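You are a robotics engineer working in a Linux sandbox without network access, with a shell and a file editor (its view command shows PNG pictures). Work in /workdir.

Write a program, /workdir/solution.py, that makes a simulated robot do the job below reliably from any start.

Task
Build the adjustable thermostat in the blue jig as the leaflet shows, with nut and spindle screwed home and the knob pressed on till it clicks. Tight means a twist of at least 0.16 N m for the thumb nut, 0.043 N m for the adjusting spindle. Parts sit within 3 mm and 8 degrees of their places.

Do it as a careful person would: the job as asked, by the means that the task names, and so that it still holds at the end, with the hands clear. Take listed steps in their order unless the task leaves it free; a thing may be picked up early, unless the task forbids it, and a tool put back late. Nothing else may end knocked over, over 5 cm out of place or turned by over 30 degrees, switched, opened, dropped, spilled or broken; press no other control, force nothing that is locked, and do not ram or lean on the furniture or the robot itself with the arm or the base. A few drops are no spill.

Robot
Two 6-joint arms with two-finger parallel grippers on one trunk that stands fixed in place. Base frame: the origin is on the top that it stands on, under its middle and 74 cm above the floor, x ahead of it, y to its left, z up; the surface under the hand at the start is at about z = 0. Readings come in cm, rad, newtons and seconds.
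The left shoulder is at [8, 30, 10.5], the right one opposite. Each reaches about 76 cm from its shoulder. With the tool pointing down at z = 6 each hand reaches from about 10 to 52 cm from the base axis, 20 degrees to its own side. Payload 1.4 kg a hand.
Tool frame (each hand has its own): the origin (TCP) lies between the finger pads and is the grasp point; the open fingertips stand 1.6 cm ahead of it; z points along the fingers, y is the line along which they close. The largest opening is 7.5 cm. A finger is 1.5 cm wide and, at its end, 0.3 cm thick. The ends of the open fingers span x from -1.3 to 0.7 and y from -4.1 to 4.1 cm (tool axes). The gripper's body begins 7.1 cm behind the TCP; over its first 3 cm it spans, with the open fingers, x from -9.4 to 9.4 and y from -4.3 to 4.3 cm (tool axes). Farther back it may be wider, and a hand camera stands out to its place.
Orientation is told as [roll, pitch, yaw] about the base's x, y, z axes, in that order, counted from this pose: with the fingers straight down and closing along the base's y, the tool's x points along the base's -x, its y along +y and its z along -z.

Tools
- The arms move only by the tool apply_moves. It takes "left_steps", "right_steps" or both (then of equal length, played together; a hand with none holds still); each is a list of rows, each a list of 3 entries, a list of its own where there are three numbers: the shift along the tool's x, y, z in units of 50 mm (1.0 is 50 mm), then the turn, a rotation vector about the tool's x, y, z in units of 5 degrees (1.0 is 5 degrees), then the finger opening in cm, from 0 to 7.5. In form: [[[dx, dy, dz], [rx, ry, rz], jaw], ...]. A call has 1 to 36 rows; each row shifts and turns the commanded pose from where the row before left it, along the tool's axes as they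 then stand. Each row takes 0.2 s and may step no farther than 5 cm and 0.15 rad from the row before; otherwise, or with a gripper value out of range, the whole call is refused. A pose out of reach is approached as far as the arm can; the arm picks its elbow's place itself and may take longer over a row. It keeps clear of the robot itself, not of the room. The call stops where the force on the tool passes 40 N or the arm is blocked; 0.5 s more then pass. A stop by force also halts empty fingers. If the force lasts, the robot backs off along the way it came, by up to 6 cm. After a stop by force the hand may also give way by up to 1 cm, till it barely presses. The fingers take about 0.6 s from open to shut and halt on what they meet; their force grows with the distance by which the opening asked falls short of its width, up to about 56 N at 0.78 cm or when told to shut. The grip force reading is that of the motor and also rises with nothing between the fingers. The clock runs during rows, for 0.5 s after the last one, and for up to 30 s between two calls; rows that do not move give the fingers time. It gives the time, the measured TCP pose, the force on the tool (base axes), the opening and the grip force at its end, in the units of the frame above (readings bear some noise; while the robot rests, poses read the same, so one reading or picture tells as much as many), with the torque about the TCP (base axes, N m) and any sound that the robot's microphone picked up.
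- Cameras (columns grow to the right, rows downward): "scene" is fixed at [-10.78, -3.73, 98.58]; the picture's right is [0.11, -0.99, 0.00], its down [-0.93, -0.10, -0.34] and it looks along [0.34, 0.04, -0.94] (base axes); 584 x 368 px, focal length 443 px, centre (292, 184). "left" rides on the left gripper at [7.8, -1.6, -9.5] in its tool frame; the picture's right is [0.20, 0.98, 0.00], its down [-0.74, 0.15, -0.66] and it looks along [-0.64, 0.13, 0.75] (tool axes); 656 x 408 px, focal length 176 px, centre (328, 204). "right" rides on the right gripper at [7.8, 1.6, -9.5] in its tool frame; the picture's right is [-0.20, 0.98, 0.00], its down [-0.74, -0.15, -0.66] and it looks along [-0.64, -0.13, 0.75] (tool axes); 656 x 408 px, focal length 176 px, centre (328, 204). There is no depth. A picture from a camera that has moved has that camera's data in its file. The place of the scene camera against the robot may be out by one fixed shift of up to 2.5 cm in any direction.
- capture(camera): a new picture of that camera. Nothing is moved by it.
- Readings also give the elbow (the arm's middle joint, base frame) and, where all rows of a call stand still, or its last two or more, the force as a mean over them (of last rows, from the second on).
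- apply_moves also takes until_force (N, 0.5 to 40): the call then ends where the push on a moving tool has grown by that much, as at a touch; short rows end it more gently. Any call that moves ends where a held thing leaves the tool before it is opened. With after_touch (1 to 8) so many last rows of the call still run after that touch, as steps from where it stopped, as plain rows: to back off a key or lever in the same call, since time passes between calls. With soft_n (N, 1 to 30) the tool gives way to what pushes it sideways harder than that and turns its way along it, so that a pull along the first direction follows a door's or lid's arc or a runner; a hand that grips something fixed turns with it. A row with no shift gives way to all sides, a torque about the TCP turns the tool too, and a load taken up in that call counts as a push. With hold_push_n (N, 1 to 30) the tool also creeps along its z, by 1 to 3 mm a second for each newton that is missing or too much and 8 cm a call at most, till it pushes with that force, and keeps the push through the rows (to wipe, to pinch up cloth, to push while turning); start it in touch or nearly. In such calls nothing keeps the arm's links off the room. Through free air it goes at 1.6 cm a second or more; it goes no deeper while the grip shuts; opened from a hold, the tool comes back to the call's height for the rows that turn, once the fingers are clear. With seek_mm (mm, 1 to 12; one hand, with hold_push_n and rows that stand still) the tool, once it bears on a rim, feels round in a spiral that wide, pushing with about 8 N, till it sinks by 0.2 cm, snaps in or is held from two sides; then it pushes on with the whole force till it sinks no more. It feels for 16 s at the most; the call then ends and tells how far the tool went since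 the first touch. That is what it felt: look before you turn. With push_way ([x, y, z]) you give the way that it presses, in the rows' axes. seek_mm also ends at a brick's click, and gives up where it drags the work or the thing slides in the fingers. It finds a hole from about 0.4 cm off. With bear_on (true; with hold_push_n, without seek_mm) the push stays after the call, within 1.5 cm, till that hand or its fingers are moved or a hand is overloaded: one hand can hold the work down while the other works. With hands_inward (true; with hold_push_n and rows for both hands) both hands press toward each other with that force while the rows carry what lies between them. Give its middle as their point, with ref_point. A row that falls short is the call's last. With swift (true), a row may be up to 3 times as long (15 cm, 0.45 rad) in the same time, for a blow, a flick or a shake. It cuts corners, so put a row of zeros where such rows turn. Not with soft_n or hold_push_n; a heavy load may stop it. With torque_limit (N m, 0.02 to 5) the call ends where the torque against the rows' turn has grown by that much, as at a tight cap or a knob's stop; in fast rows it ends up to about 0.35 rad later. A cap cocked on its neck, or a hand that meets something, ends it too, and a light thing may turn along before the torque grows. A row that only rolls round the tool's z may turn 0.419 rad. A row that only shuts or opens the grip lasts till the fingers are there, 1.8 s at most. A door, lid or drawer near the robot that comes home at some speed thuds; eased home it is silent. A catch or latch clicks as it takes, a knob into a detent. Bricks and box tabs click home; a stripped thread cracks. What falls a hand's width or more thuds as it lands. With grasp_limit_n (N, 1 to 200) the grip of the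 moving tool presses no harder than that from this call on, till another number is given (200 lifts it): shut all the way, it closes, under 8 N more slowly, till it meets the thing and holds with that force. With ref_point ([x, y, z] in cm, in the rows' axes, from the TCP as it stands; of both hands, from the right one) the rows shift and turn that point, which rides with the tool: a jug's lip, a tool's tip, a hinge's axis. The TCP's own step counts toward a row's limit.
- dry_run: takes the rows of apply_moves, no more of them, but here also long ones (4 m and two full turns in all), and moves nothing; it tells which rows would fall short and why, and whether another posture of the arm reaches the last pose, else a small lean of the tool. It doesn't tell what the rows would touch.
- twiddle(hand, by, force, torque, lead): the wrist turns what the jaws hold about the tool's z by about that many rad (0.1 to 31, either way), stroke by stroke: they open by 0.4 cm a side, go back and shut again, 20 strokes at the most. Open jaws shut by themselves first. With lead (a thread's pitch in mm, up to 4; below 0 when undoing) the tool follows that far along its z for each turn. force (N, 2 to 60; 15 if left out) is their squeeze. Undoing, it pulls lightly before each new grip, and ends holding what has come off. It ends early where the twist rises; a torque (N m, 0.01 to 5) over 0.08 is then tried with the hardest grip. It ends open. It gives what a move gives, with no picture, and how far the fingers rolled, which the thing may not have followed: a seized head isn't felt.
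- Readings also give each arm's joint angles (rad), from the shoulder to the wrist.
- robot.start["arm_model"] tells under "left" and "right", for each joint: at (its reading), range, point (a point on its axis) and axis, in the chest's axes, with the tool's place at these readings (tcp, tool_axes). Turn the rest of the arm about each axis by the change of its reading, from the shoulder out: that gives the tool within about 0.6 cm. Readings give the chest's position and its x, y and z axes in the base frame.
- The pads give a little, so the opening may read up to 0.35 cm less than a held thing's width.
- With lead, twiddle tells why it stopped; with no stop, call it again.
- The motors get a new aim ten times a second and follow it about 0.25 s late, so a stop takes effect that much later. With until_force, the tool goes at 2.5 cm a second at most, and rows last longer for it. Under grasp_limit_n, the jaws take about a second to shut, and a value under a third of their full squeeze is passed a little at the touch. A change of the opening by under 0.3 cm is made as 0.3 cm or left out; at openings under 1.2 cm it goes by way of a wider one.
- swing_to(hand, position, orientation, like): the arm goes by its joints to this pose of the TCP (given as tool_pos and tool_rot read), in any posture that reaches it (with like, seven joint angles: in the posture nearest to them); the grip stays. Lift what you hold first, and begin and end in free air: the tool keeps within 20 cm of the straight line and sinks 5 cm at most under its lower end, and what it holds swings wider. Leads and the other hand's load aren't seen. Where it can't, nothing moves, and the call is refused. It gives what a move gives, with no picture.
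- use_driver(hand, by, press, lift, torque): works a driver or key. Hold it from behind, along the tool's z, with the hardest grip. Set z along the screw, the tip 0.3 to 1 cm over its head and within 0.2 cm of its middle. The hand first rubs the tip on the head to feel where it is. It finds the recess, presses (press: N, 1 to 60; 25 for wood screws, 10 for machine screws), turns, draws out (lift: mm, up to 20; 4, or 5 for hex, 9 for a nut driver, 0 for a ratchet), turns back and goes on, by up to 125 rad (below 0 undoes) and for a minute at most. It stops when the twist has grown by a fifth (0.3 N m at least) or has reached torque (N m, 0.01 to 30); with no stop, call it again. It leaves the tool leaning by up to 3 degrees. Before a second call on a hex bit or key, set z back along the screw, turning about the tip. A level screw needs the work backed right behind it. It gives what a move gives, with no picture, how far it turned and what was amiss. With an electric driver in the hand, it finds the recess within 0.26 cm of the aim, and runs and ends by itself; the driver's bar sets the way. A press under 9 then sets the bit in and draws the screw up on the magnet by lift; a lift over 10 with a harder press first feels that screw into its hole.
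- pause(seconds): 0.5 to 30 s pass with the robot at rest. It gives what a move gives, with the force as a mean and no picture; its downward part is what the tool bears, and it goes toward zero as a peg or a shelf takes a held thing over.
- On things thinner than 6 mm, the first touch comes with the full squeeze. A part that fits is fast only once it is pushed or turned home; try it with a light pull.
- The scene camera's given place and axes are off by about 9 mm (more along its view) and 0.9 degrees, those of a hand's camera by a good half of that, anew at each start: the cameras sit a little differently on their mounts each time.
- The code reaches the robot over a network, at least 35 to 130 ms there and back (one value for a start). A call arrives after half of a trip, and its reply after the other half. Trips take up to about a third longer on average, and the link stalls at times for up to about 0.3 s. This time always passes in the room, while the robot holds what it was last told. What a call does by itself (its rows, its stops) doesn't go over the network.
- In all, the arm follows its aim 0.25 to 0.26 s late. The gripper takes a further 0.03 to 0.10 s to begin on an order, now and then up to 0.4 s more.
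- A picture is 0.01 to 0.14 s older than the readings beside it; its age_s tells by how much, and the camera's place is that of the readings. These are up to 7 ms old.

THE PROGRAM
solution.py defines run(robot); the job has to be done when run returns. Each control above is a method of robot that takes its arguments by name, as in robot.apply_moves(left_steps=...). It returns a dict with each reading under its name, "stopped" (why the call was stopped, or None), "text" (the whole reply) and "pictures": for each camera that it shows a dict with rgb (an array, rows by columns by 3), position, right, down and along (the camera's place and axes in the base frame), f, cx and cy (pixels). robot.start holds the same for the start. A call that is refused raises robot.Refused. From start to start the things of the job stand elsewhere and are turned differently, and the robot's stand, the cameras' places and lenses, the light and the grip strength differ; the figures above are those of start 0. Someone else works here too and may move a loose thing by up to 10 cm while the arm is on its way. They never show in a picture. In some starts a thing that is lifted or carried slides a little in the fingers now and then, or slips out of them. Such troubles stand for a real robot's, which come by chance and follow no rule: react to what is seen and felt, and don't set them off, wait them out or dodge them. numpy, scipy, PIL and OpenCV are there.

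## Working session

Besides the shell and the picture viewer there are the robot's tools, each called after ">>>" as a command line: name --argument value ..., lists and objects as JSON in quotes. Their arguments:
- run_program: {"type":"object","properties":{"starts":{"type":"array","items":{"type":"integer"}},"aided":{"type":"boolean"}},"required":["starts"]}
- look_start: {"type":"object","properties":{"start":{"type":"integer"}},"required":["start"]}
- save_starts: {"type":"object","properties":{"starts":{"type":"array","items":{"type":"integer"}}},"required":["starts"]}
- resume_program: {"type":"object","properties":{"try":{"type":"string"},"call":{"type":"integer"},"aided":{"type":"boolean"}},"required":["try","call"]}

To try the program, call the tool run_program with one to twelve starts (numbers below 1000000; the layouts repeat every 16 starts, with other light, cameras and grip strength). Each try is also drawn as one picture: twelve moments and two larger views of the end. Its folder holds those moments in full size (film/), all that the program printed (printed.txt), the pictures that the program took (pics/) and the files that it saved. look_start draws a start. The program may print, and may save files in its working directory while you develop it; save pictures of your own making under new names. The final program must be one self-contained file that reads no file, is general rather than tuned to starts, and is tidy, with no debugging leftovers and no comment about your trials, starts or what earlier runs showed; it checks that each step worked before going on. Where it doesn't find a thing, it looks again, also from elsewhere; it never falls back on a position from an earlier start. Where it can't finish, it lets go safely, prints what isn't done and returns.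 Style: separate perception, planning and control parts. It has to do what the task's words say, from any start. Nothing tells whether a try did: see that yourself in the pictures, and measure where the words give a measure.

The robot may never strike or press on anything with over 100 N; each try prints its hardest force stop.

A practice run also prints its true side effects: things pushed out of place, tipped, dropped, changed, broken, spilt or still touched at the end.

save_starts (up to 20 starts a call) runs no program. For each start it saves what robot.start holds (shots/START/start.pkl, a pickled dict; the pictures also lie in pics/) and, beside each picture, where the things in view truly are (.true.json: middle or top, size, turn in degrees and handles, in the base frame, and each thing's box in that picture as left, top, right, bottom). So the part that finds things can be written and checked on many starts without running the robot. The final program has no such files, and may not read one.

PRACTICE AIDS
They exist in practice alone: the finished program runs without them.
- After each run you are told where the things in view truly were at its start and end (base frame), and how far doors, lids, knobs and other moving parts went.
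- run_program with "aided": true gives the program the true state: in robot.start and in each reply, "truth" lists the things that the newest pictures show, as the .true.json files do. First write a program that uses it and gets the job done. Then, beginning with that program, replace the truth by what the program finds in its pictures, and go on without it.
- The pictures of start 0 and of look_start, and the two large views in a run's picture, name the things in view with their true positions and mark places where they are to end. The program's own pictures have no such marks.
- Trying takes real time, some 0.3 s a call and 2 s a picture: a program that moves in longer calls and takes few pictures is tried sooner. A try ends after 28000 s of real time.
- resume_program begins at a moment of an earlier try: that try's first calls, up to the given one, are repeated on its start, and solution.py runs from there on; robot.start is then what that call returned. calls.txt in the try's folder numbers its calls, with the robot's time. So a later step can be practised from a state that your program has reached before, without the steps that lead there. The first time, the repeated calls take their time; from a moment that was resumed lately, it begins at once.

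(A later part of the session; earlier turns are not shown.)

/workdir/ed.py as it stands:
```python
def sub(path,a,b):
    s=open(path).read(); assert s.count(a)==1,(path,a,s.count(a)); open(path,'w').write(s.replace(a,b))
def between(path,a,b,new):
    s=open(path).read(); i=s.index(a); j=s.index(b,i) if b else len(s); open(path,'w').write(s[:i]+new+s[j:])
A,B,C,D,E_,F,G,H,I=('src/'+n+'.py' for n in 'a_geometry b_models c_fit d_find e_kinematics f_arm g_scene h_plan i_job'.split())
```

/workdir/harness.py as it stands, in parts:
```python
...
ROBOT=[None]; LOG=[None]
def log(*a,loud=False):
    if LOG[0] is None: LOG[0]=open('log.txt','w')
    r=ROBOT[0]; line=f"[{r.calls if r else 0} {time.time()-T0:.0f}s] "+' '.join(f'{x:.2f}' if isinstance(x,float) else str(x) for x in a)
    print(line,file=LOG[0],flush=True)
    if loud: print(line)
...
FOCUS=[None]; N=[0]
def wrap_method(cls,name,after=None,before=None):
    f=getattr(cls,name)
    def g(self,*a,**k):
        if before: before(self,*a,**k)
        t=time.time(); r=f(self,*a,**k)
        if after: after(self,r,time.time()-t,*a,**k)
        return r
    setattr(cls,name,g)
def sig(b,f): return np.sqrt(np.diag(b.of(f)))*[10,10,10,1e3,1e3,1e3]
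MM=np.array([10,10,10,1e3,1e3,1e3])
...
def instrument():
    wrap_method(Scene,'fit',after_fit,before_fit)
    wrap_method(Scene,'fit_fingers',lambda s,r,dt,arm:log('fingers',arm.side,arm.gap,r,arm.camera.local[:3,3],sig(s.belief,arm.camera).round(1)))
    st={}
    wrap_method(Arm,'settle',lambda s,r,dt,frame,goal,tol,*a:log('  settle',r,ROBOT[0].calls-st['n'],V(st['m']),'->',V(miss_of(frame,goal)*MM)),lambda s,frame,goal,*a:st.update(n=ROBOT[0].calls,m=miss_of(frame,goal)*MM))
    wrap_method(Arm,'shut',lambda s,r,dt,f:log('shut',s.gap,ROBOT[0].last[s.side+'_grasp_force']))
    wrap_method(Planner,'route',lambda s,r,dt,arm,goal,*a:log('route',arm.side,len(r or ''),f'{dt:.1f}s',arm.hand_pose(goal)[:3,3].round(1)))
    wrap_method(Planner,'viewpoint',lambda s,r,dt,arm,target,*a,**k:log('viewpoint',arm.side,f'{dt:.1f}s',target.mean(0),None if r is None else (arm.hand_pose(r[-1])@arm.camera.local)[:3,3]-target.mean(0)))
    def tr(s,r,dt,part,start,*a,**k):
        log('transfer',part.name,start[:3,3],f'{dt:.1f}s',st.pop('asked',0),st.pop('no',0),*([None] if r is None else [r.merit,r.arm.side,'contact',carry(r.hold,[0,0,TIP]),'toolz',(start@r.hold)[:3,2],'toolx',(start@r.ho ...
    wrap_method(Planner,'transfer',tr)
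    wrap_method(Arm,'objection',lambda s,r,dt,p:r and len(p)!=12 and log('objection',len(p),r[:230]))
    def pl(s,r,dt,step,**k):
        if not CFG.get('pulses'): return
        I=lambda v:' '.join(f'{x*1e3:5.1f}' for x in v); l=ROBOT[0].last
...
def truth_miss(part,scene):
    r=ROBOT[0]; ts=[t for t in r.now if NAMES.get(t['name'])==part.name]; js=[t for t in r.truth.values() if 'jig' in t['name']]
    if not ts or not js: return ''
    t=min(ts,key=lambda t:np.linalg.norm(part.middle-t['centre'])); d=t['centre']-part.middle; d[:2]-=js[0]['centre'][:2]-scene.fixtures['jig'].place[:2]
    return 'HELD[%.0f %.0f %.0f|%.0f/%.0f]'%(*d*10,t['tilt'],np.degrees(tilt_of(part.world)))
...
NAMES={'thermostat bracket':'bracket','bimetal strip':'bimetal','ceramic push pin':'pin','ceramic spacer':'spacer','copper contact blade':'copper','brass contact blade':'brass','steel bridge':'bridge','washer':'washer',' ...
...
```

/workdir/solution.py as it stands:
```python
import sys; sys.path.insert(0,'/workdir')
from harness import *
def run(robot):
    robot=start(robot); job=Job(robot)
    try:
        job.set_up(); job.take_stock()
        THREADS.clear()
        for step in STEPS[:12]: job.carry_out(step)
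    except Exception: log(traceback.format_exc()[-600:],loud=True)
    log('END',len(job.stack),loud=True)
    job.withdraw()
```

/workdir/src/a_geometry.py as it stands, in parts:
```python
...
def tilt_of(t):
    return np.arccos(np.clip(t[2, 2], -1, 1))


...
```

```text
truly, at the end (base frame, cm): thermostat bracket middle [43.5, -3.5, 2.1], turned -86.0 degrees; bimetal strip middle [25.2, 20.7, 1.8], turned -91.0 degrees; ceramic spacer middle [25.5, -14.6, 2.7], turned -90.0 degrees; copper contact blade middle [29.8, 21.0, 1.6], turned -90.0 degrees; ceramic spacer middle [27.8, -18.7, 1.9], turned -96.0 degrees; brass contact blade middle [34.4, 20.9, 1.4], turned -92.0 degrees; ceramic spacer middle [34.8, -23.2, 1.9], turned -52.0 degrees; steel bridge middle [38.5, 21.3, 1.8], turned -84.0 degrees; red stop ring middle [30.3, -23.4, 2.6], turned -90.0 degrees; thumb nut middle [22.9, 10.3, 0.6], turned 13.0 degrees; adjusting spindle middle [39.3, 9.8, 0.9], turned -35.0 degrees; black knob middle [34.6, -4.3, 0.9], turned 62.0 degrees; stiff-lead thermostat middle [37.6, -41.2, 4.7], turned -84.0 degrees; stiff-lead thermostat middle [31.4, -41.1, 4.7], turned -77.0 degrees; stiff-lead thermostat middle [37.6, -47.3, 4.7], turned -103.0 degrees; stiff-lead thermostat middle [25.2, -41.0, 4.7], turned -94.0 degrees
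[82 87s] elf.survey(area, 6.0, (18, 27), (0.9, 1.4))
  File "/workdir/src/i_job.py", line 135, in survey
    self.park(self.rig.other(arm))
    ~~~~~~~~~^^^^^^^^^^^^^^^^^^^^^
  File "/workdir/src/i_job.py", line 62, in park
    self.go(arm, PARKED)
    ~~~~~~~^^^^^^^^^^^^^
  File "/workdir/src/i_job.py", line 53, in go
    route = self.planner.route(arm, posture, margin=margin)
  File "/workdir/harness.py", line 60, in g
    if after: after(self,r,time.time()-t,*a,**k)
              ~~~~~^^^^^^^^^^^^^^^^^^^^^^^^^^^^^
TypeError: instrument.<locals>.<lambda>() got an unexpected keyword argument 'margin'

[82 87s] END 0
Traceback (most recent call last):
  File "solution.py", line 11, in run
    job.withdraw()
    ~~~~~~~~~~~~^^
  File "/workdir/src/i_job.py", line 450, in withdraw
    self.park(arm)
    ~~~~~~~~~^^^^^
  File "/workdir/src/i_job.py", line 62, in park
    self.go(arm, PARKED)
    ~~~~~~~^^^^^^^^^^^^^
  File "/workdir/src/i_job.py", line 53, in go
    route = self.planner.route(arm, posture, margin=margin)
  File "/workdir/harness.py", line 60, in g
    if after: after(self,r,time.time()-t,*a,**k)
              ~~~~~^^^^^^^^^^^^^^^^^^^^^^^^^^^^^
TypeError: instrument.<locals>.<lambda>() got an unexpected keyword argument 'margin'

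start 6: the program crashed; ended at 145 s after 86 calls; force stops 0; side effects: none; picture: runs/024_start6/film.png
truly, at the start (base frame, cm): thermostat bracket middle [41.9, -8.8, 2.1], turned -61.0 degrees; bimetal strip middle [25.4, 20.8, 1.8], turned -90.0 degrees; ceramic spacer middle [30.4, -18.5, 1.9], turned -98.0 degrees; copper contact blade middle [29.1, 20.5, 1.6], turned -95.0 degrees; ceramic spacer middle [25.5, -19.0, 2.7], turned -90.0 degrees; brass contact blade middle [34.2, 20.8, 1.4], turned -90.0 degrees; ceramic spacer middle [34.4, -22.9, 1.9], turned -93.0 degrees; steel bridge middle [38.9, 21.6, 1.8], turned -101.0 degrees; washer middle [33.8, -18.5, 1.7], turned -90.0 degrees; red stop ring middle [30.3, -23.4, 2.6], turned -90.0 degrees; thumb nut middle [44.7, -0.7, 0.6], turned 144.0 degrees; adjusting spindle middle [18.7, 11.2, 0.9], turned -52.0 degrees; black knob middle [33.3, -5.9, 0.9], turned 63.0 degrees; stiff-lead thermostat middle [37.6, -41.2, 4.7], turned -84.0 degrees; stiff-lead thermostat middle [31.4, -41.1, 4.7], turned -77.0 degrees; stiff-lead thermostat middle [37.6, -47.3, 4.7], turned -103.0 degrees
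truly, at the end (base frame, cm): thermostat bracket middle [41.9, -8.8, 2.1], turned -61.0 degrees; bimetal strip middle [25.4, 20.8, 1.8], turned -90.0 degrees; ceramic spacer middle [30.4, -18.5, 1.9], turned -98.0 degrees; copper contact blade middle [29.1, 20.5, 1.6], turned -95.0 degrees; ceramic spacer middle [25.5, -19.0, 2.7], turned -90.0 degrees; brass contact blade middle [34.2, 20.8, 1.4], turned -90.0 degrees; ceramic spacer middle [34.4, -22.9, 1.9], turned -93.0 degrees; red stop ring middle [30.3, -23.4, 2.6], turned -90.0 degrees; thumb nut middle [44.7, -0.7, 0.6], turned 144.0 degrees; adjusting spindle middle [18.7, 11.2, 0.9], turned -52.0 degrees; black knob middle [33.3, -5.9, 0.9], turned 63.0 degrees; thermostat leaflet middle [58.9, 5.0, 13.3], turned -90.0 degrees; stiff-lead thermostat middle [37.6, -41.2, 4.7], turned -84.0 degrees
[83 88s] elf.survey(area, 6.0, (18, 27), (0.9, 1.4))
  File "/workdir/src/i_job.py", line 135, in survey
    self.park(self.rig.other(arm))
    ~~~~~~~~~^^^^^^^^^^^^^^^^^^^^^
  File "/workdir/src/i_job.py", line 62, in park
    self.go(arm, PARKED)
    ~~~~~~~^^^^^^^^^^^^^
  File "/workdir/src/i_job.py", line 53, in go
    route = self.planner.route(arm, posture, margin=margin)
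  File "/workdir/harness.py", line 60, in g
    if after: after(self,r,time.time()-t,*a,**k)
              ~~~~~^^^^^^^^^^^^^^^^^^^^^^^^^^^^^
TypeError: instrument.<locals>.<lambda>() got an unexpected keyword argument 'margin'

[83 88s] END 0
Traceback (most recent call last):
  File "solution.py", line 11, in run
    job.withdraw()
    ~~~~~~~~~~~~^^
  File "/workdir/src/i_job.py", line 450, in withdraw
    self.park(arm)
    ~~~~~~~~~^^^^^
  File "/workdir/src/i_job.py", line 62, in park
    self.go(arm, PARKED)
    ~~~~~~~^^^^^^^^^^^^^
  File "/workdir/src/i_job.py", line 53, in go
    route = self.planner.route(arm, posture, margin=margin)
  File "/workdir/harness.py", line 60, in g
    if after: after(self,r,time.time()-t,*a,**k)
              ~~~~~^^^^^^^^^^^^^^^^^^^^^^^^^^^^^
TypeError: instrument.<locals>.<lambda>() got an unexpected keyword argument 'margin'

start 7: the program crashed; ended at 219 s after 126 calls; force stops 0; side effects: none; picture: runs/024_start7/film.png
truly, at the start (base frame, cm): thermostat bracket middle [11.8, 5.9, 2.1], turned -4.0 degrees; bimetal strip middle [19.5, 20.5, 1.8], turned -84.0 degrees; ceramic push pin middle [37.0, 1.1, 0.7], turned -6.0 degrees; square ceramic tube middle [33.6, 14.5, 1.0], turned -137.0 degrees; ceramic spacer middle [20.5, -14.6, 2.7], turned -90.0 degrees; copper contact blade middle [23.2, 19.8, 1.6], turned -91.0 degrees; ceramic spacer middle [29.3, -22.0, 1.9], turned -92.0 degrees; brass contact blade middle [28.6, 21.5, 1.4], turned -90.0 degrees; ceramic spacer middle [23.7, -18.7, 1.9], turned -119.0 degrees; steel bridge middle [34.2, 22.0, 1.8], turned -86.0 degrees; washer middle [30.6, -16.8, 1.7], turned -107.0 degrees; red stop ring middle [25.3, -23.4, 2.6], turned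 -90.0 degrees; thumb nut middle [40.6, -19.8, 0.6], turned -171.0 degrees; adjusting spindle middle [16.5, -24.5, 0.9], turned 51.0 degrees; black knob middle [19.8, -32.4, 0.9], turned -50.0 degrees; stiff-lead thermostat middle [32.6, -41.2, 4.7], turned -84.0 degrees
truly, at the end (base frame, cm): thermostat bracket middle [11.8, 5.9, 2.1], turned -4.0 degrees; bimetal strip middle [19.5, 20.5, 1.8], turned -84.0 degrees; ceramic spacer middle [20.5, -14.6, 2.7], turned -90.0 degrees; copper contact blade middle [23.2, 19.8, 1.6], turned -91.0 degrees; ceramic spacer middle [29.3, -22.0, 1.9], turned -92.0 degrees; brass contact blade middle [28.6, 21.5, 1.4], turned -90.0 degrees; ceramic spacer middle [23.7, -18.7, 1.9], turned -119.0 degrees; washer middle [30.6, -16.8, 1.7], turned -107.0 degrees; red stop ring middle [25.3, -23.4, 2.6], turned -90.0 degrees; thumb nut middle [40.6, -19.8, 0.6], turned -171.0 degrees; adjusting spindle middle [16.5, -24.5, 0.9], turned 51.0 degrees; black knob middle [19.8, -32.4, 0.9], turned -50.0 degrees; stiff-lead thermostat middle [26.4, -41.1, 4.7], turned -77.0 degrees; stiff-lead thermostat middle [20.2, -41.0, 4.7], turned -94.0 degrees; thermostat leaflet middle [56.1, 3.9, 13.3], turned -86.0 degrees
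[123 137s] elf.survey(area, 6.0, (18, 27), (0.9, 1.4))
  File "/workdir/src/i_job.py", line 135, in survey
    self.park(self.rig.other(arm))
    ~~~~~~~~~^^^^^^^^^^^^^^^^^^^^^
  File "/workdir/src/i_job.py", line 62, in park
    self.go(arm, PARKED)
    ~~~~~~~^^^^^^^^^^^^^
  File "/workdir/src/i_job.py", line 53, in go
    route = self.planner.route(arm, posture, margin=margin)
  File "/workdir/harness.py", line 60, in g
    if after: after(self,r,time.time()-t,*a,**k)
              ~~~~~^^^^^^^^^^^^^^^^^^^^^^^^^^^^^
TypeError: instrument.<locals>.<lambda>() got an unexpected keyword argument 'margin'

[123 137s] END 0
Traceback (most recent call last):
  File "solution.py", line 11, in run
    job.withdraw()
    ~~~~~~~~~~~~^^
  File "/workdir/src/i_job.py", line 450, in withdraw
    self.park(arm)
    ~~~~~~~~~^^^^^
  File "/workdir/src/i_job.py", line 62, in park
    self.go(arm, PARKED)
    ~~~~~~~^^^^^^^^^^^^^
  File "/workdir/src/i_job.py", line 53, in go
    route = self.planner.route(arm, posture, margin=margin)
  File "/workdir/harness.py", line 60, in g
    if after: after(self,r,time.time()-t,*a,**k)
              ~~~~~^^^^^^^^^^^^^^^^^^^^^^^^^^^^^
TypeError: instrument.<locals>.<lambda>() got an unexpected keyword argument 'margin'

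start 8: the program crashed; ended at 137 s after 88 calls; force stops 0; side effects: none; picture: runs/024_start8/film.png
truly, at the start (base frame, cm): thermostat bracket middle [37.3, -7.5, 2.1], turned 107.0 degrees; bimetal strip middle [19.3, 25.6, 1.8], turned -87.0 degrees; ceramic spacer middle [25.8, -14.2, 1.9], turned -109.0 degrees; copper contact blade middle [24.5, 25.5, 1.6], turned -92.0 degrees; ceramic spacer middle [20.5, -14.0, 2.7], turned -90.0 degrees; brass contact blade middle [29.2, 25.8, 1.4], turned -90.0 degrees; ceramic spacer middle [20.5, -18.4, 2.7], turned -90.0 degrees; steel bridge middle [34.0, 25.2, 1.8], turned -94.0 degrees; red stop ring middle [25.3, -18.4, 2.6], turned -90.0 degrees; thumb nut middle [11.4, 14.1, 0.6], turned -165.0 degrees; adjusting spindle middle [29.2, 11.3, 0.9], turned 179.0 degrees; black knob middle [35.9, 2.7, 0.9], turned 101.0 degrees; stiff-lead thermostat middle [32.6, -36.2, 4.7], turned -84.0 degrees; stiff-lead thermostat middle [32.6, -42.3, 4.7], turned -103.0 degrees; stiff-lead thermostat middle [26.4, -36.1, 4.7], turned -77.0 degrees; stiff-lead thermostat middle [26.4, -42.4, 4.7], turned -97.0 degrees
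truly, at the end (base frame, cm): thermostat bracket middle [37.3, -7.5, 2.1], turned 107.0 degrees; square ceramic tube middle [16.2, -19.4, 1.0], turned 45.0 degrees; ceramic spacer middle [25.8, -14.2, 1.9], turned -109.0 degrees; copper contact blade middle [24.5, 25.5, 1.6], turned -92.0 degrees; ceramic spacer middle [20.5, -14.0, 2.7], turned -90.0 degrees; brass contact blade middle [29.2, 25.8, 1.4], turned -90.0 degrees; ceramic spacer middle [20.5, -18.4, 2.7], turned -90.0 degrees; steel bridge middle [34.0, 25.2, 1.8], turned -94.0 degrees; washer middle [24.3, -10.5, 1.7], turned -79.0 degrees; red stop ring middle [25.3, -18.4, 2.6], turned -90.0 degrees; thumb nut middle [11.4, 14.1, 0.6], turned -165.0 degrees; adjusting spindle middle [29.2, 11.3, 0.9], turned 179.0 degrees; black knob middle [35.9, 2.7, 0.9], turned 101.0 degrees; thermostat leaflet middle [55.7, 6.1, 13.3], turned -83.0 degrees; stiff-lead thermostat middle [32.6, -36.2, 4.7], turned -84.0 degrees; stiff-lead thermostat middle [32.6, -42.3, 4.7], turned -103.0 degrees
[85 84s] elf.survey(area, 6.0, (18, 27), (0.9, 1.4))
  File "/workdir/src/i_job.py", line 135, in survey
    self.park(self.rig.other(arm))
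    ~~~~~~~~~^^^^^^^^^^^^^^^^^^^^^
  File "/workdir/src/i_job.py", line 62, in park
    self.go(arm, PARKED)
    ~~~~~~~^^^^^^^^^^^^^
  File "/workdir/src/i_job.py", line 53, in go
    route = self.planner.route(arm, posture, margin=margin)
  File "/workdir/harness.py", line 60, in g
    if after: after(self,r,time.time()-t,*a,**k)
              ~~~~~^^^^^^^^^^^^^^^^^^^^^^^^^^^^^
TypeError: instrument.<locals>.<lambda>() got an unexpected keyword argument 'margin'

[85 84s] END 0
Traceback (most recent call last):
  File "solution.py", line 11, in run
    job.withdraw()
    ~~~~~~~~~~~~^^
  File "/workdir/src/i_job.py", line 450, in withdraw
    self.park(arm)
    ~~~~~~~~~^^^^^
  File "/workdir/src/i_job.py", line 62, in park
    self.go(arm, PARKED)
    ~~~~~~~^^^^^^^^^^^^^
  File "/workdir/src/i_job.py", line 53, in go
    route = self.planner.route(arm, posture, margin=margin)
  File "/workdir/harness.py", line 60, in g
    if after: after(self,r,time.time()-t,*a,**k)
              ~~~~~^^^^^^^^^^^^^^^^^^^^^^^^^^^^^
TypeError: instrument.<locals>.<lambda>() got an unexpected keyword argument 'margin'

start 9: the program crashed; ended at 316 s after 173 calls; force stops 0; side effects: none; picture: runs/024_start9/film.png
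truly, at the start (base frame, cm): thermostat bracket middle [1.9, 10.0, 2.1], turned 148.0 degrees; bimetal strip middle [19.4, 35.8, 1.8], turned -83.0 degrees; square ceramic tube middle [38.7, -11.7, 1.0], turned -129.0 degrees; ceramic spacer middle [20.5, 0.4, 2.7], turned -90.0 degrees; copper contact blade middle [25.2, 34.9, 1.6], turned -93.0 degrees; ceramic spacer middle [22.9, -3.6, 1.9], turned -97.0 degrees; brass contact blade middle [28.8, 36.0, 1.4], turned -88.0 degrees; ceramic spacer middle [20.6, -8.5, 2.7], turned -95.0 degrees; steel bridge middle [34.5, 36.5, 1.8], turned -84.0 degrees; washer middle [26.6, -2.9, 1.7], turned -87.0 degrees; red stop ring middle [25.3, -8.4, 2.6], turned -90.0 degrees; thumb nut middle [31.2, -18.3, 0.6], turned 124.0 degrees; adjusting spindle middle [37.0, 6.5, 0.9], turned -153.0 degrees; black knob middle [9.3, 0.3, 0.9], turned -96.0 degrees; thermostat leaflet middle [52.1, 24.6, 13.3], turned -88.0 degrees; stiff-lead thermostat middle [32.6, -32.3, 4.7], turned -103.0 degrees
truly, at the end (base frame, cm): thermostat bracket middle [1.9, 10.0, 2.1], turned 148.0 degrees; bimetal strip middle [19.4, 35.8, 1.8], turned -83.0 degrees; square ceramic tube middle [38.7, -11.7, 1.0], turned -129.0 degrees; ceramic spacer middle [20.5, 0.4, 2.7], turned -90.0 degrees; copper contact blade middle [25.2, 34.9, 1.6], turned -93.0 degrees; ceramic spacer middle [22.9, -3.6, 1.9], turned -97.0 degrees; brass contact blade middle [28.8, 36.0, 1.4], turned -88.0 degrees; ceramic spacer middle [20.6, -8.5, 2.7], turned -95.0 degrees; steel bridge middle [34.5, 36.5, 1.8], turned -84.0 degrees; washer middle [26.6, -2.9, 1.7], turned -87.0 degrees; red stop ring middle [25.3, -8.4, 2.6], turned -90.0 degrees; thumb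 nut middle [31.2, -18.3, 0.6], turned 124.0 degrees; adjusting spindle middle [37.0, 6.5, 0.9], turned -153.0 degrees; black knob middle [9.3, 0.3, 0.9], turned -96.0 degrees; stiff-lead thermostat middle [32.6, -32.3, 4.7], turned -103.0 degrees; stiff-lead thermostat middle [26.4, -32.4, 4.7], turned -97.0 degrees
[170 181s] elf.survey(area, 6.0, (18, 27), (0.9, 1.4))
  File "/workdir/src/i_job.py", line 135, in survey
    self.park(self.rig.other(arm))
    ~~~~~~~~~^^^^^^^^^^^^^^^^^^^^^
  File "/workdir/src/i_job.py", line 62, in park
    self.go(arm, PARKED)
    ~~~~~~~^^^^^^^^^^^^^
  File "/workdir/src/i_job.py", line 53, in go
    route = self.planner.route(arm, posture, margin=margin)
  File "/workdir/harness.py", line 60, in g
    if after: after(self,r,time.time()-t,*a,**k)
              ~~~~~^^^^^^^^^^^^^^^^^^^^^^^^^^^^^
TypeError: instrument.<locals>.<lambda>() got an unexpected keyword argument 'margin'

[170 181s] END 0
Traceback (most recent call last):
  File "solution.py", line 11, in run
    job.withdraw()
    ~~~~~~~~~~~~^^
  File "/workdir/src/i_job.py", line 450, in withdraw
    self.park(arm)
    ~~~~~~~~~^^^^^
  File "/workdir/src/i_job.py", line 62, in park
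    self.go(arm, PARKED)
    ~~~~~~~^^^^^^^^^^^^^
  File "/workdir/src/i_job.py", line 53, in go
    route = self.planner.route(arm, posture, margin=margin)
  File "/workdir/harness.py", line 60, in g
    if after: after(self,r,time.time()-t,*a,**k)
              ~~~~~^^^^^^^^^^^^^^^^^^^^^^^^^^^^^
TypeError: instrument.<locals>.<lambda>() got an unexpected keyword argument 'margin'

start 10: the program crashed; ended at 169 s after 101 calls; force stops 0; side effects: none; picture: runs/024_start10/film.png
truly, at the start (base frame, cm): thermostat bracket middle [19.0, -8.1, 2.1], turned 37.0 degrees; bimetal strip middle [25.4, 20.8, 1.8], turned -90.0 degrees; square ceramic tube middle [45.7, -11.3, 1.0], turned 134.0 degrees; ceramic spacer middle [25.5, -14.6, 2.7], turned -90.0 degrees; copper contact blade middle [28.8, 20.9, 1.6], turned -91.0 degrees; ceramic spacer middle [35.0, -19.3, 1.9], turned -84.0 degrees; brass contact blade middle [33.5, 21.1, 1.4], turned -94.0 degrees; ceramic spacer middle [25.5, -19.0, 2.7], turned -89.0 degrees; steel bridge middle [38.3, 21.5, 1.8], turned -99.0 degrees; washer middle [31.4, -15.5, 1.7], turned -96.0 degrees; red stop ring middle [30.3, -23.4, 2.6], turned -90.0 degrees; thumb nut middle [35.4, 12.8, 0.6], turned 50.0 degrees; adjusting spindle middle [46.5, 5.2, 0.9], turned -80.0 degrees; black knob middle [36.0, -7.5, 0.9], turned 116.0 degrees; stiff-lead thermostat middle [37.6, -41.2, 4.7], turned -84.0 degrees; stiff-lead thermostat middle [31.4, -41.1, 4.7], turned -77.0 degrees
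truly, at the end (base frame, cm): thermostat bracket middle [19.0, -8.1, 2.1], turned 37.0 degrees; bimetal strip middle [25.4, 20.8, 1.8], turned -90.0 degrees; ceramic push pin middle [32.1, 8.8, 0.7], turned 169.0 degrees; square ceramic tube middle [45.7, -11.3, 1.0], turned 134.0 degrees; ceramic spacer middle [25.5, -14.6, 2.7], turned -90.0 degrees; copper contact blade middle [28.8, 20.9, 1.6], turned -91.0 degrees; ceramic spacer middle [35.0, -19.3, 1.9], turned -84.0 degrees; brass contact blade middle [33.5, 21.1, 1.4], turned -94.0 degrees; ceramic spacer middle [25.5, -19.0, 2.7], turned -89.0 degrees; steel bridge middle [38.3, 21.5, 1.8], turned -99.0 degrees; red stop ring middle [30.3, -23.4, 2.6], turned -90.0 degrees; thumb nut middle [35.4, 12.8, 0.6], turned 50.0 degrees; black knob middle [36.0, -7.5, 0.9], turned 116.0 degrees; thermostat leaflet middle [61.0, -7.8, 13.3], turned -96.0 degrees; stiff-lead thermostat middle [37.6, -41.2, 4.7], turned -84.0 degrees; stiff-lead thermostat middle [31.4, -41.1, 4.7], turned -77.0 degrees
[98 99s] elf.survey(area, 6.0, (18, 27), (0.9, 1.4))
  File "/workdir/src/i_job.py", line 135, in survey
    self.park(self.rig.other(arm))
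    ~~~~~~~~~^^^^^^^^^^^^^^^^^^^^^
  File "/workdir/src/i_job.py", line 62, in park
    self.go(arm, PARKED)
    ~~~~~~~^^^^^^^^^^^^^
  File "/workdir/src/i_job.py", line 53, in go
    route = self.planner.route(arm, posture, margin=margin)
  File "/workdir/harness.py", line 60, in g
    if after: after(self,r,time.time()-t,*a,**k)
              ~~~~~^^^^^^^^^^^^^^^^^^^^^^^^^^^^^
TypeError: instrument.<locals>.<lambda>() got an unexpected keyword argument 'margin'

[98 99s] END 0
Traceback (most recent call last):
  File "solution.py", line 11, in run
    job.withdraw()
    ~~~~~~~~~~~~^^
  File "/workdir/src/i_job.py", line 450, in withdraw
    self.park(arm)
    ~~~~~~~~~^^^^^
  File "/workdir/src/i_job.py", line 62, in park
    self.go(arm, PARKED)
    ~~~~~~~^^^^^^^^^^^^^
  File "/workdir/src/i_job.py", line 53, in go
    route = self.planner.route(arm, posture, margin=margin)
  File "/workdir/harness.py", line 60, in g
    if after: after(self,r,time.time()-t,*a,**k)
              ~~~~~^^^^^^^^^^^^^^^^^^^^^^^^^^^^^
TypeError: instrument.<locals>.<lambda>() got an unexpected keyword argument 'margin'

start 11: the program crashed; ended at 117 s after 79 calls; force stops 0; side effects: none; picture: runs/024_start11/film.png
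truly, at the start (base frame, cm): thermostat bracket middle [35.7, -8.3, 2.1], turned 36.0 degrees; bimetal strip middle [24.2, 15.9, 1.8], turned -89.0 degrees; square ceramic tube middle [30.7, -15.9, 1.0], turned -103.0 degrees; ceramic spacer middle [35.2, -21.9, 1.9], turned -56.0 degrees; ceramic spacer middle [25.5, -24.0, 2.7], turned -90.0 degrees; brass contact blade middle [34.1, 16.2, 1.4], turned -93.0 degrees; ceramic spacer middle [25.5, -28.4, 2.7], turned -90.0 degrees; steel bridge middle [38.6, 16.0, 1.8], turned -90.0 degrees; washer middle [28.9, -21.7, 1.7], turned -96.0 degrees; red stop ring middle [30.3, -28.4, 2.6], turned -90.0 degrees; thumb nut middle [41.1, -23.1, 0.6], turned -102.0 degrees; adjusting spindle middle [42.1, 3.2, 0.9], turned 46.0 degrees; black knob middle [34.8, -1.1, 0.9], turned -49.0 degrees; stiff-lead thermostat middle [37.6, -46.2, 4.7], turned -84.0 degrees; stiff-lead thermostat middle [31.4, -46.1, 4.7], turned -77.0 degrees; stiff-lead thermostat middle [25.2, -46.0, 4.7], turned -94.0 degrees
truly, at the end (base frame, cm): thermostat bracket middle [35.7, -8.3, 2.1], turned 36.0 degrees; bimetal strip middle [24.2, 15.9, 1.8], turned -89.0 degrees; ceramic push pin middle [18.7, -19.1, 0.7], turned -53.0 degrees; square ceramic tube middle [30.7, -15.9, 1.0], turned -103.0 degrees; ceramic spacer middle [35.2, -21.9, 1.9], turned -56.0 degrees; copper contact blade middle [29.0, 16.3, 1.6], turned -86.0 degrees; ceramic spacer middle [25.5, -24.0, 2.7], turned -90.0 degrees; brass contact blade middle [34.1, 16.2, 1.4], turned -93.0 degrees; ceramic spacer middle [25.5, -28.4, 2.7], turned -90.0 degrees; steel bridge middle [38.6, 16.0, 1.8], turned -90.0 degrees; washer middle [28.9, -21.7, 1.7], turned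 -96.0 degrees; red stop ring middle [30.3, -28.4, 2.6], turned -90.0 degrees; thumb nut middle [41.1, -23.1, 0.6], turned -102.0 degrees; adjusting spindle middle [42.1, 3.2, 0.9], turned 46.0 degrees; black knob middle [34.8, -1.1, 0.9], turned -49.0 degrees; thermostat leaflet middle [59.6, -2.7, 13.3], turned -96.0 degrees
[76 74s] elf.survey(area, 6.0, (18, 27), (0.9, 1.4))
  File "/workdir/src/i_job.py", line 135, in survey
    self.park(self.rig.other(arm))
    ~~~~~~~~~^^^^^^^^^^^^^^^^^^^^^
  File "/workdir/src/i_job.py", line 62, in park
    self.go(arm, PARKED)
    ~~~~~~~^^^^^^^^^^^^^
  File "/workdir/src/i_job.py", line 53, in go
    route = self.planner.route(arm, posture, margin=margin)
  File "/workdir/harness.py", line 60, in g
    if after: after(self,r,time.time()-t,*a,**k)
              ~~~~~^^^^^^^^^^^^^^^^^^^^^^^^^^^^^
TypeError: instrument.<locals>.<lambda>() got an unexpected keyword argument 'margin'

[76 74s] END 0
Traceback (most recent call last):
  File "solution.py", line 11, in run
    job.withdraw()
    ~~~~~~~~~~~~^^
  File "/workdir/src/i_job.py", line 450, in withdraw
    self.park(arm)
    ~~~~~~~~~^^^^^
  File "/workdir/src/i_job.py", line 62, in park
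    self.go(arm, PARKED)
    ~~~~~~~^^^^^^^^^^^^^
  File "/workdir/src/i_job.py", line 53, in go
    route = self.planner.route(arm, posture, margin=margin)
  File "/workdir/harness.py", line 60, in g
    if after: after(self,r,time.time()-t,*a,**k)
              ~~~~~^^^^^^^^^^^^^^^^^^^^^^^^^^^^^
TypeError: instrument.<locals>.<lambda>() got an unexpected keyword argument 'margin'

start 12: the program crashed; ended at 172 s after 106 calls; force stops 0; side effects: none; picture: runs/024_start12/film.png
truly, at the start (base frame, cm): thermostat bracket middle [13.9, 14.2, 2.1], turned -22.0 degrees; bimetal strip middle [19.2, 24.1, 1.7], turned -88.0 degrees; square ceramic tube middle [40.4, 15.5, 1.0], turned -71.0 degrees; ceramic spacer middle [24.3, -13.5, 1.9], turned -86.0 degrees; copper contact blade middle [22.9, 26.5, 1.6], turned -86.0 degrees; ceramic spacer middle [20.5, -14.0, 2.7], turned -90.0 degrees; brass contact blade middle [29.2, 25.8, 1.4], turned -90.0 degrees; ceramic spacer middle [31.3, -13.9, 1.9], turned -63.0 degrees; steel bridge middle [32.9, 26.4, 1.8], turned -87.0 degrees; red stop ring middle [25.3, -18.4, 2.6], turned -90.0 degrees; thumb nut middle [35.3, -2.1, 0.6], turned 121.0 degrees; adjusting spindle middle [13.9, -5.5, 0.9], turned 155.0 degrees; black knob middle [33.5, -25.1, 0.9], turned -126.0 degrees; stiff-lead thermostat middle [32.6, -36.2, 4.7], turned -84.0 degrees; stiff-lead thermostat middle [32.6, -42.3, 4.7], turned -103.0 degrees; stiff-lead thermostat middle [26.4, -36.1, 4.7], turned -77.0 degrees
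truly, at the end (base frame, cm): thermostat bracket middle [13.9, 14.2, 2.1], turned -22.0 degrees; bimetal strip middle [19.2, 24.1, 1.7], turned -88.0 degrees; ceramic spacer middle [24.3, -13.5, 1.9], turned -86.0 degrees; copper contact blade middle [22.9, 26.5, 1.6], turned -86.0 degrees; ceramic spacer middle [20.5, -14.0, 2.7], turned -90.0 degrees; brass contact blade middle [29.2, 25.8, 1.4], turned -90.0 degrees; ceramic spacer middle [31.3, -13.9, 1.9], turned -63.0 degrees; steel bridge middle [32.9, 26.4, 1.8], turned -87.0 degrees; red stop ring middle [25.3, -18.4, 2.6], turned -90.0 degrees; thumb nut middle [35.3, -2.1, 0.6], turned 121.0 degrees; adjusting spindle middle [13.9, -5.5, 0.9], turned 155.0 degrees; black knob middle [33.5, -25.1, 0.9], turned -126.0 degrees; stiff-lead thermostat middle [26.4, -36.1, 4.7], turned -77.0 degrees; thermostat leaflet middle [53.3, -4.8, 13.3], turned -87.0 degrees; stiff-lead thermostat middle [20.2, -36.0, 4.7], turned -94.0 degrees; sleeving leaflet middle [52.9, -65.0, 13.3], turned -90.0 degrees
[103 103s] elf.survey(area, 6.0, (18, 27), (0.9, 1.4))
  File "/workdir/src/i_job.py", line 135, in survey
    self.park(self.rig.other(arm))
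    ~~~~~~~~~^^^^^^^^^^^^^^^^^^^^^
  File "/workdir/src/i_job.py", line 62, in park
    self.go(arm, PARKED)
    ~~~~~~~^^^^^^^^^^^^^
  File "/workdir/src/i_job.py", line 53, in go
    route = self.planner.route(arm, posture, margin=margin)
  File "/workdir/harness.py", line 60, in g
    if after: after(self,r,time.time()-t,*a,**k)
              ~~~~~^^^^^^^^^^^^^^^^^^^^^^^^^^^^^
TypeError: instrument.<locals>.<lambda>() got an unexpected keyword argument 'margin'

[103 103s] END 0
Traceback (most recent call last):
  File "solution.py", line 11, in run
    job.withdraw()
    ~~~~~~~~~~~~^^
  File "/workdir/src/i_job.py", line 450, in withdraw
    self.park(arm)
    ~~~~~~~~~^^^^^
  File "/workdir/src/i_job.py", line 62, in park
    self.go(arm, PARKED)
    ~~~~~~~^^^^^^^^^^^^^
  File "/workdir/src/i_job.py", line 53, in go
    route = self.planner.route(arm, posture, margin=margin)
  File "/workdir/harness.py", line 60, in g
    if after: after(self,r,time.time()-t,*a,**k)
              ~~~~~^^^^^^^^^^^^^^^^^^^^^^^^^^^^^
TypeError: instrument.<locals>.<lambda>() got an unexpected keyword argument 'margin'

start 13: the program crashed; ended at 176 s after 120 calls; force stops 0; side effects: none; picture: runs/024_start13/film.png
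truly, at the start (base frame, cm): thermostat bracket middle [10.0, -4.6, 2.1], turned -2.0 degrees; bimetal strip middle [20.4, 25.8, 1.8], turned -90.0 degrees; ceramic push pin middle [34.7, 11.5, 0.7], turned -55.0 degrees; square ceramic tube middle [37.3, -21.4, 1.0], turned -70.0 degrees; ceramic spacer middle [30.4, -12.6, 1.9], turned -93.0 degrees; copper contact blade middle [25.5, 26.0, 1.6], turned -90.0 degrees; ceramic spacer middle [25.2, -13.1, 1.9], turned -89.0 degrees; brass contact blade middle [29.2, 26.5, 1.4], turned -94.0 degrees; ceramic spacer middle [20.5, -18.4, 2.7], turned -90.0 degrees; steel bridge middle [33.6, 26.0, 1.8], turned -90.0 degrees; washer middle [25.3, -9.6, 2.5], turned -90.0 degrees; red stop ring middle [25.3, -18.4, 2.6], turned -90.0 degrees; thumb nut middle [32.5, -28.0, 0.6], turned -27.0 degrees; adjusting spindle middle [16.1, 8.4, 0.9], turned 73.0 degrees; black knob middle [9.1, -13.4, 0.9], turned 29.0 degrees; stiff-lead thermostat middle [32.6, -36.2, 4.7], turned -84.0 degrees
truly, at the end (base frame, cm): thermostat bracket middle [10.0, -4.6, 2.1], turned -2.0 degrees; bimetal strip middle [20.4, 25.8, 1.8], turned -90.0 degrees; square ceramic tube middle [37.3, -21.4, 1.0], turned -70.0 degrees; ceramic spacer middle [30.4, -12.6, 1.9], turned -93.0 degrees; copper contact blade middle [25.5, 26.0, 1.6], turned -90.0 degrees; ceramic spacer middle [25.2, -13.1, 1.9], turned -89.0 degrees; brass contact blade middle [29.2, 26.5, 1.4], turned -94.0 degrees; ceramic spacer middle [20.5, -18.4, 2.7], turned -90.0 degrees; steel bridge middle [33.6, 26.0, 1.8], turned -90.0 degrees; washer middle [25.3, -9.6, 2.5], turned -90.0 degrees; red stop ring middle [25.3, -18.4, 2.6], turned -90.0 degrees; thumb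 nut middle [32.5, -28.0, 0.6], turned -27.0 degrees; black knob middle [9.1, -13.4, 0.9], turned 29.0 degrees; stiff-lead thermostat middle [32.6, -36.2, 4.7], turned -84.0 degrees; stiff-lead thermostat middle [32.6, -42.3, 4.7], turned -103.0 degrees; stiff-lead thermostat middle [20.2, -36.0, 4.7], turned -94.0 degrees
[117 109s] elf.survey(area, 6.0, (18, 27), (0.9, 1.4))
  File "/workdir/src/i_job.py", line 135, in survey
    self.park(self.rig.other(arm))
    ~~~~~~~~~^^^^^^^^^^^^^^^^^^^^^
  File "/workdir/src/i_job.py", line 62, in park
    self.go(arm, PARKED)
    ~~~~~~~^^^^^^^^^^^^^
  File "/workdir/src/i_job.py", line 53, in go
    route = self.planner.route(arm, posture, margin=margin)
  File "/workdir/harness.py", line 60, in g
    if after: after(self,r,time.time()-t,*a,**k)
              ~~~~~^^^^^^^^^^^^^^^^^^^^^^^^^^^^^
TypeError: instrument.<locals>.<lambda>() got an unexpected keyword argument 'margin'

[117 109s] END 0
Traceback (most recent call last):
  File "solution.py", line 11, in run
    job.withdraw()
    ~~~~~~~~~~~~^^
  File "/workdir/src/i_job.py", line 450, in withdraw
    self.park(arm)
    ~~~~~~~~~^^^^^
  File "/workdir/src/i_job.py", line 62, in park
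    self.go(arm, PARKED)
    ~~~~~~~^^^^^^^^^^^^^
  File "/workdir/src/i_job.py", line 53, in go
    route = self.planner.route(arm, posture, margin=margin)
  File "/workdir/harness.py", line 60, in g
    if after: after(self,r,time.time()-t,*a,**k)
              ~~~~~^^^^^^^^^^^^^^^^^^^^^^^^^^^^^
TypeError: instrument.<locals>.<lambda>() got an unexpected keyword argument 'margin'
```

```bash
cd /workdir && cat > e3.py <<'E'
from ed import *
h='harness.py'
between(h,"def wrap_method","def sig(","""def safely(hook,*a,**k):
    try: hook(*a,**k)
    except Exception: log('HOOKERROR',traceback.format_exc()[-300:])
def wrap_method(cls,name,after=None,before=None):
    f=getattr(cls,name)
    def g(self,*a,**k):
        if before: safely(before,self,*a,**k)
        t=time.time(); r=f(self,*a,**k)
        if after: safely(after,self,r,time.time()-t,*a,**k)
        return r
    setattr(cls,name,g)
""")
sub(h,"lambda s,r,dt,arm,goal,*a:log('route'","lambda s,r,dt,arm,goal,*a,**k:log('route'")
E
./py e3.py; rm -rf runs/024*
cp solution.py sol_noscrew.py; sed 's/STEPS\[:12\]/STEPS[:3]/' sol_noscrew.py > solution.py
```

```text
(no output)
```

>>> run_program --starts '[9]' --aided true

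```text
start 9: the program ran to its end; ended at 691 s after 575 calls; force stops 0; side effects: none; picture: runs/025_start9/film.png
truly, at the start (base frame, cm): thermostat bracket middle [1.9, 10.0, 2.1], turned 148.0 degrees; bimetal strip middle [19.4, 35.8, 1.8], turned -83.0 degrees; square ceramic tube middle [38.7, -11.7, 1.0], turned -129.0 degrees; ceramic spacer middle [20.5, 0.4, 2.7], turned -90.0 degrees; copper contact blade middle [25.2, 34.9, 1.6], turned -93.0 degrees; ceramic spacer middle [22.9, -3.6, 1.9], turned -97.0 degrees; brass contact blade middle [28.8, 36.0, 1.4], turned -88.0 degrees; ceramic spacer middle [20.6, -8.5, 2.7], turned -95.0 degrees; steel bridge middle [34.5, 36.5, 1.8], turned -84.0 degrees; washer middle [26.6, -2.9, 1.7], turned -87.0 degrees; red stop ring middle [25.3, -8.4, 2.6], turned -90.0 degrees; thumb nut middle [31.2, -18.3, 0.6], turned 124.0 degrees; adjusting spindle middle [37.0, 6.5, 0.9], turned -153.0 degrees; black knob middle [9.3, 0.3, 0.9], turned -96.0 degrees; thermostat leaflet middle [52.1, 24.6, 13.3], turned -88.0 degrees; stiff-lead thermostat middle [32.6, -32.3, 4.7], turned -103.0 degrees
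truly, at the end (base frame, cm): thermostat bracket middle [22.5, 16.0, 4.0], turned -90.0 degrees; bimetal strip middle [22.5, 16.2, 2.8], turned -88.0 degrees; square ceramic tube middle [38.7, -11.7, 1.0], turned -129.0 degrees; ceramic spacer middle [20.5, 0.4, 2.7], turned -90.0 degrees; copper contact blade middle [25.2, 34.9, 1.6], turned -93.0 degrees; ceramic spacer middle [22.9, -3.6, 1.9], turned -97.0 degrees; brass contact blade middle [28.8, 36.0, 1.4], turned -88.0 degrees; ceramic spacer middle [20.6, -8.5, 2.7], turned -95.0 degrees; steel bridge middle [34.5, 36.5, 1.8], turned -84.0 degrees; washer middle [26.6, -2.9, 1.7], turned -87.0 degrees; red stop ring middle [25.3, -8.4, 2.6], turned -90.0 degrees; thumb nut middle [31.2, -18.3, 0.6], turned 124.0 degrees; adjusting spindle middle [37.0, 6.5, 0.9], turned -153.0 degrees; black knob middle [9.3, 0.3, 0.9], turned -96.0 degrees; thermostat leaflet middle [52.1, 24.6, 13.3], turned -88.0 degrees; stiff-lead thermostat middle [32.6, -32.3, 4.7], turned -103.0 degrees
[558 398s] END 3
```

```bash
cd /workdir && grep -h "HOOK\|TEXT\|RECOVER\|SEATED\|PICKED\|transfer\|SCENERY" runs/025_start9/log.txt | cut -c1-200; grep -c HELD runs/025_start9/log.txt; grep HELD runs/025_start9/log.txt | sed 's/.*\(look[0-9]*\) \([a-z]*\)=.*\(HELD[^]]*\]\).*/\1 \2 \3/' | tr '\n' ';' | cut -c1-900; cp sol_noscrew.py solution.py
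```

```text
[45 42s] SCENERY False 5.6s {} []
[73 75s] SCENERY True 5.5s {'jig': array([22.9 , 15.88]), 'board': array([26.68, -4.1 ]), 'rack': array([27.62, 35.78])} [(array([ 43.49, -55.62]), -89), (array([43.19, 24.02]), -88)]
[249 215s] transfer bracket [ 2.37 10.12  0.01] 3.9s 41 3 1.86 left contact [3.42 0.   1.4 ] toolz [-0.  0. -1.] toolx [ 0.84 -0.54 -0.  ] [ 0.02  1.   -0.  ]
[268 229s] PICKED bracket left 1.17 T[1.8, 10.2, 4.9] 148/1 z[2.8, 7.1]
[298 254s] SEATED bracket match 1.00/220 [0.1 -0.2 0.0|0 0 0] h 0.00 tilt 0.4 T[22.5, 16.0, 4.0] -90/0 z[1.9, 6.1]
[368 262s] transfer bimetal [20.31 37.33  1.5 ] 5.8s 67 0 1.29 left contact [ 0.42 -0.   -0.24] toolz [ 0.06  0.02 -1.  ] toolx [-0.1   0.99  0.01] [0.03 1.   0.  ]
[413 286s] PICKED bimetal left 1.77 T[19.5, 35.8, 4.8] -84/1 z[4.4, 5.2]
[463 329s] SEATED bimetal match 0.73/193 [-0.1 0.1 0.2|1 -6 10] h 0.52 tilt 0.2 T[22.5, 16.2, 2.8] -89/0 z[2.4, 3.1]
[484 338s] transfer pin [17.67 26.98  0.  ] 1.6s 14 4 1.23 left contact [0.28 0.28 0.67] toolz [-0.  0. -1.] toolx [-0.71 -0.71 -0.  ] [-0.28 -0.96 -0.  ]
[509 354s] PICKED pin left 0.26 T[16.8, 27.2, 3.5] 37/1 z[2.9, 4.2]
[558 398s] SEATED pin match 0.80/15 [-0.0 -0.1 0.0|-2 1 2094] h 0.65 tilt 0.2 unseen
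0
```

```bash
cd /workdir && cat > e4.py <<'E'
from ed import *
h='harness.py'
between(h,"def truth_miss","def near_truth","""def truth_miss(part,scene):
    ts=[t for t in ROBOT[0].now if NAMES.get(t['name'])==part.name]
    if not ts: return ''
    t=min(ts,key=lambda t:np.linalg.norm(part.middle-t['centre'])); d=t['centre']-part.middle
    return 'HELD[%.0f %.0f %.0f|%.0f/%.0f]'%(*d*10,t['tilt'],np.degrees(tilt_of(part.world)))
""")
E
./py e4.py && ./py -c "import harness" && cat solution.py
```

```text
import sys; sys.path.insert(0,'/workdir')
from harness import *
def run(robot):
    robot=start(robot); job=Job(robot)
    try:
        job.set_up(); job.take_stock()
        THREADS.clear()
        for step in STEPS[:12]: job.carry_out(step)
    except Exception: log(traceback.format_exc()[-600:],loud=True)
    log('END',len(job.stack),loud=True)
    job.withdraw()
```

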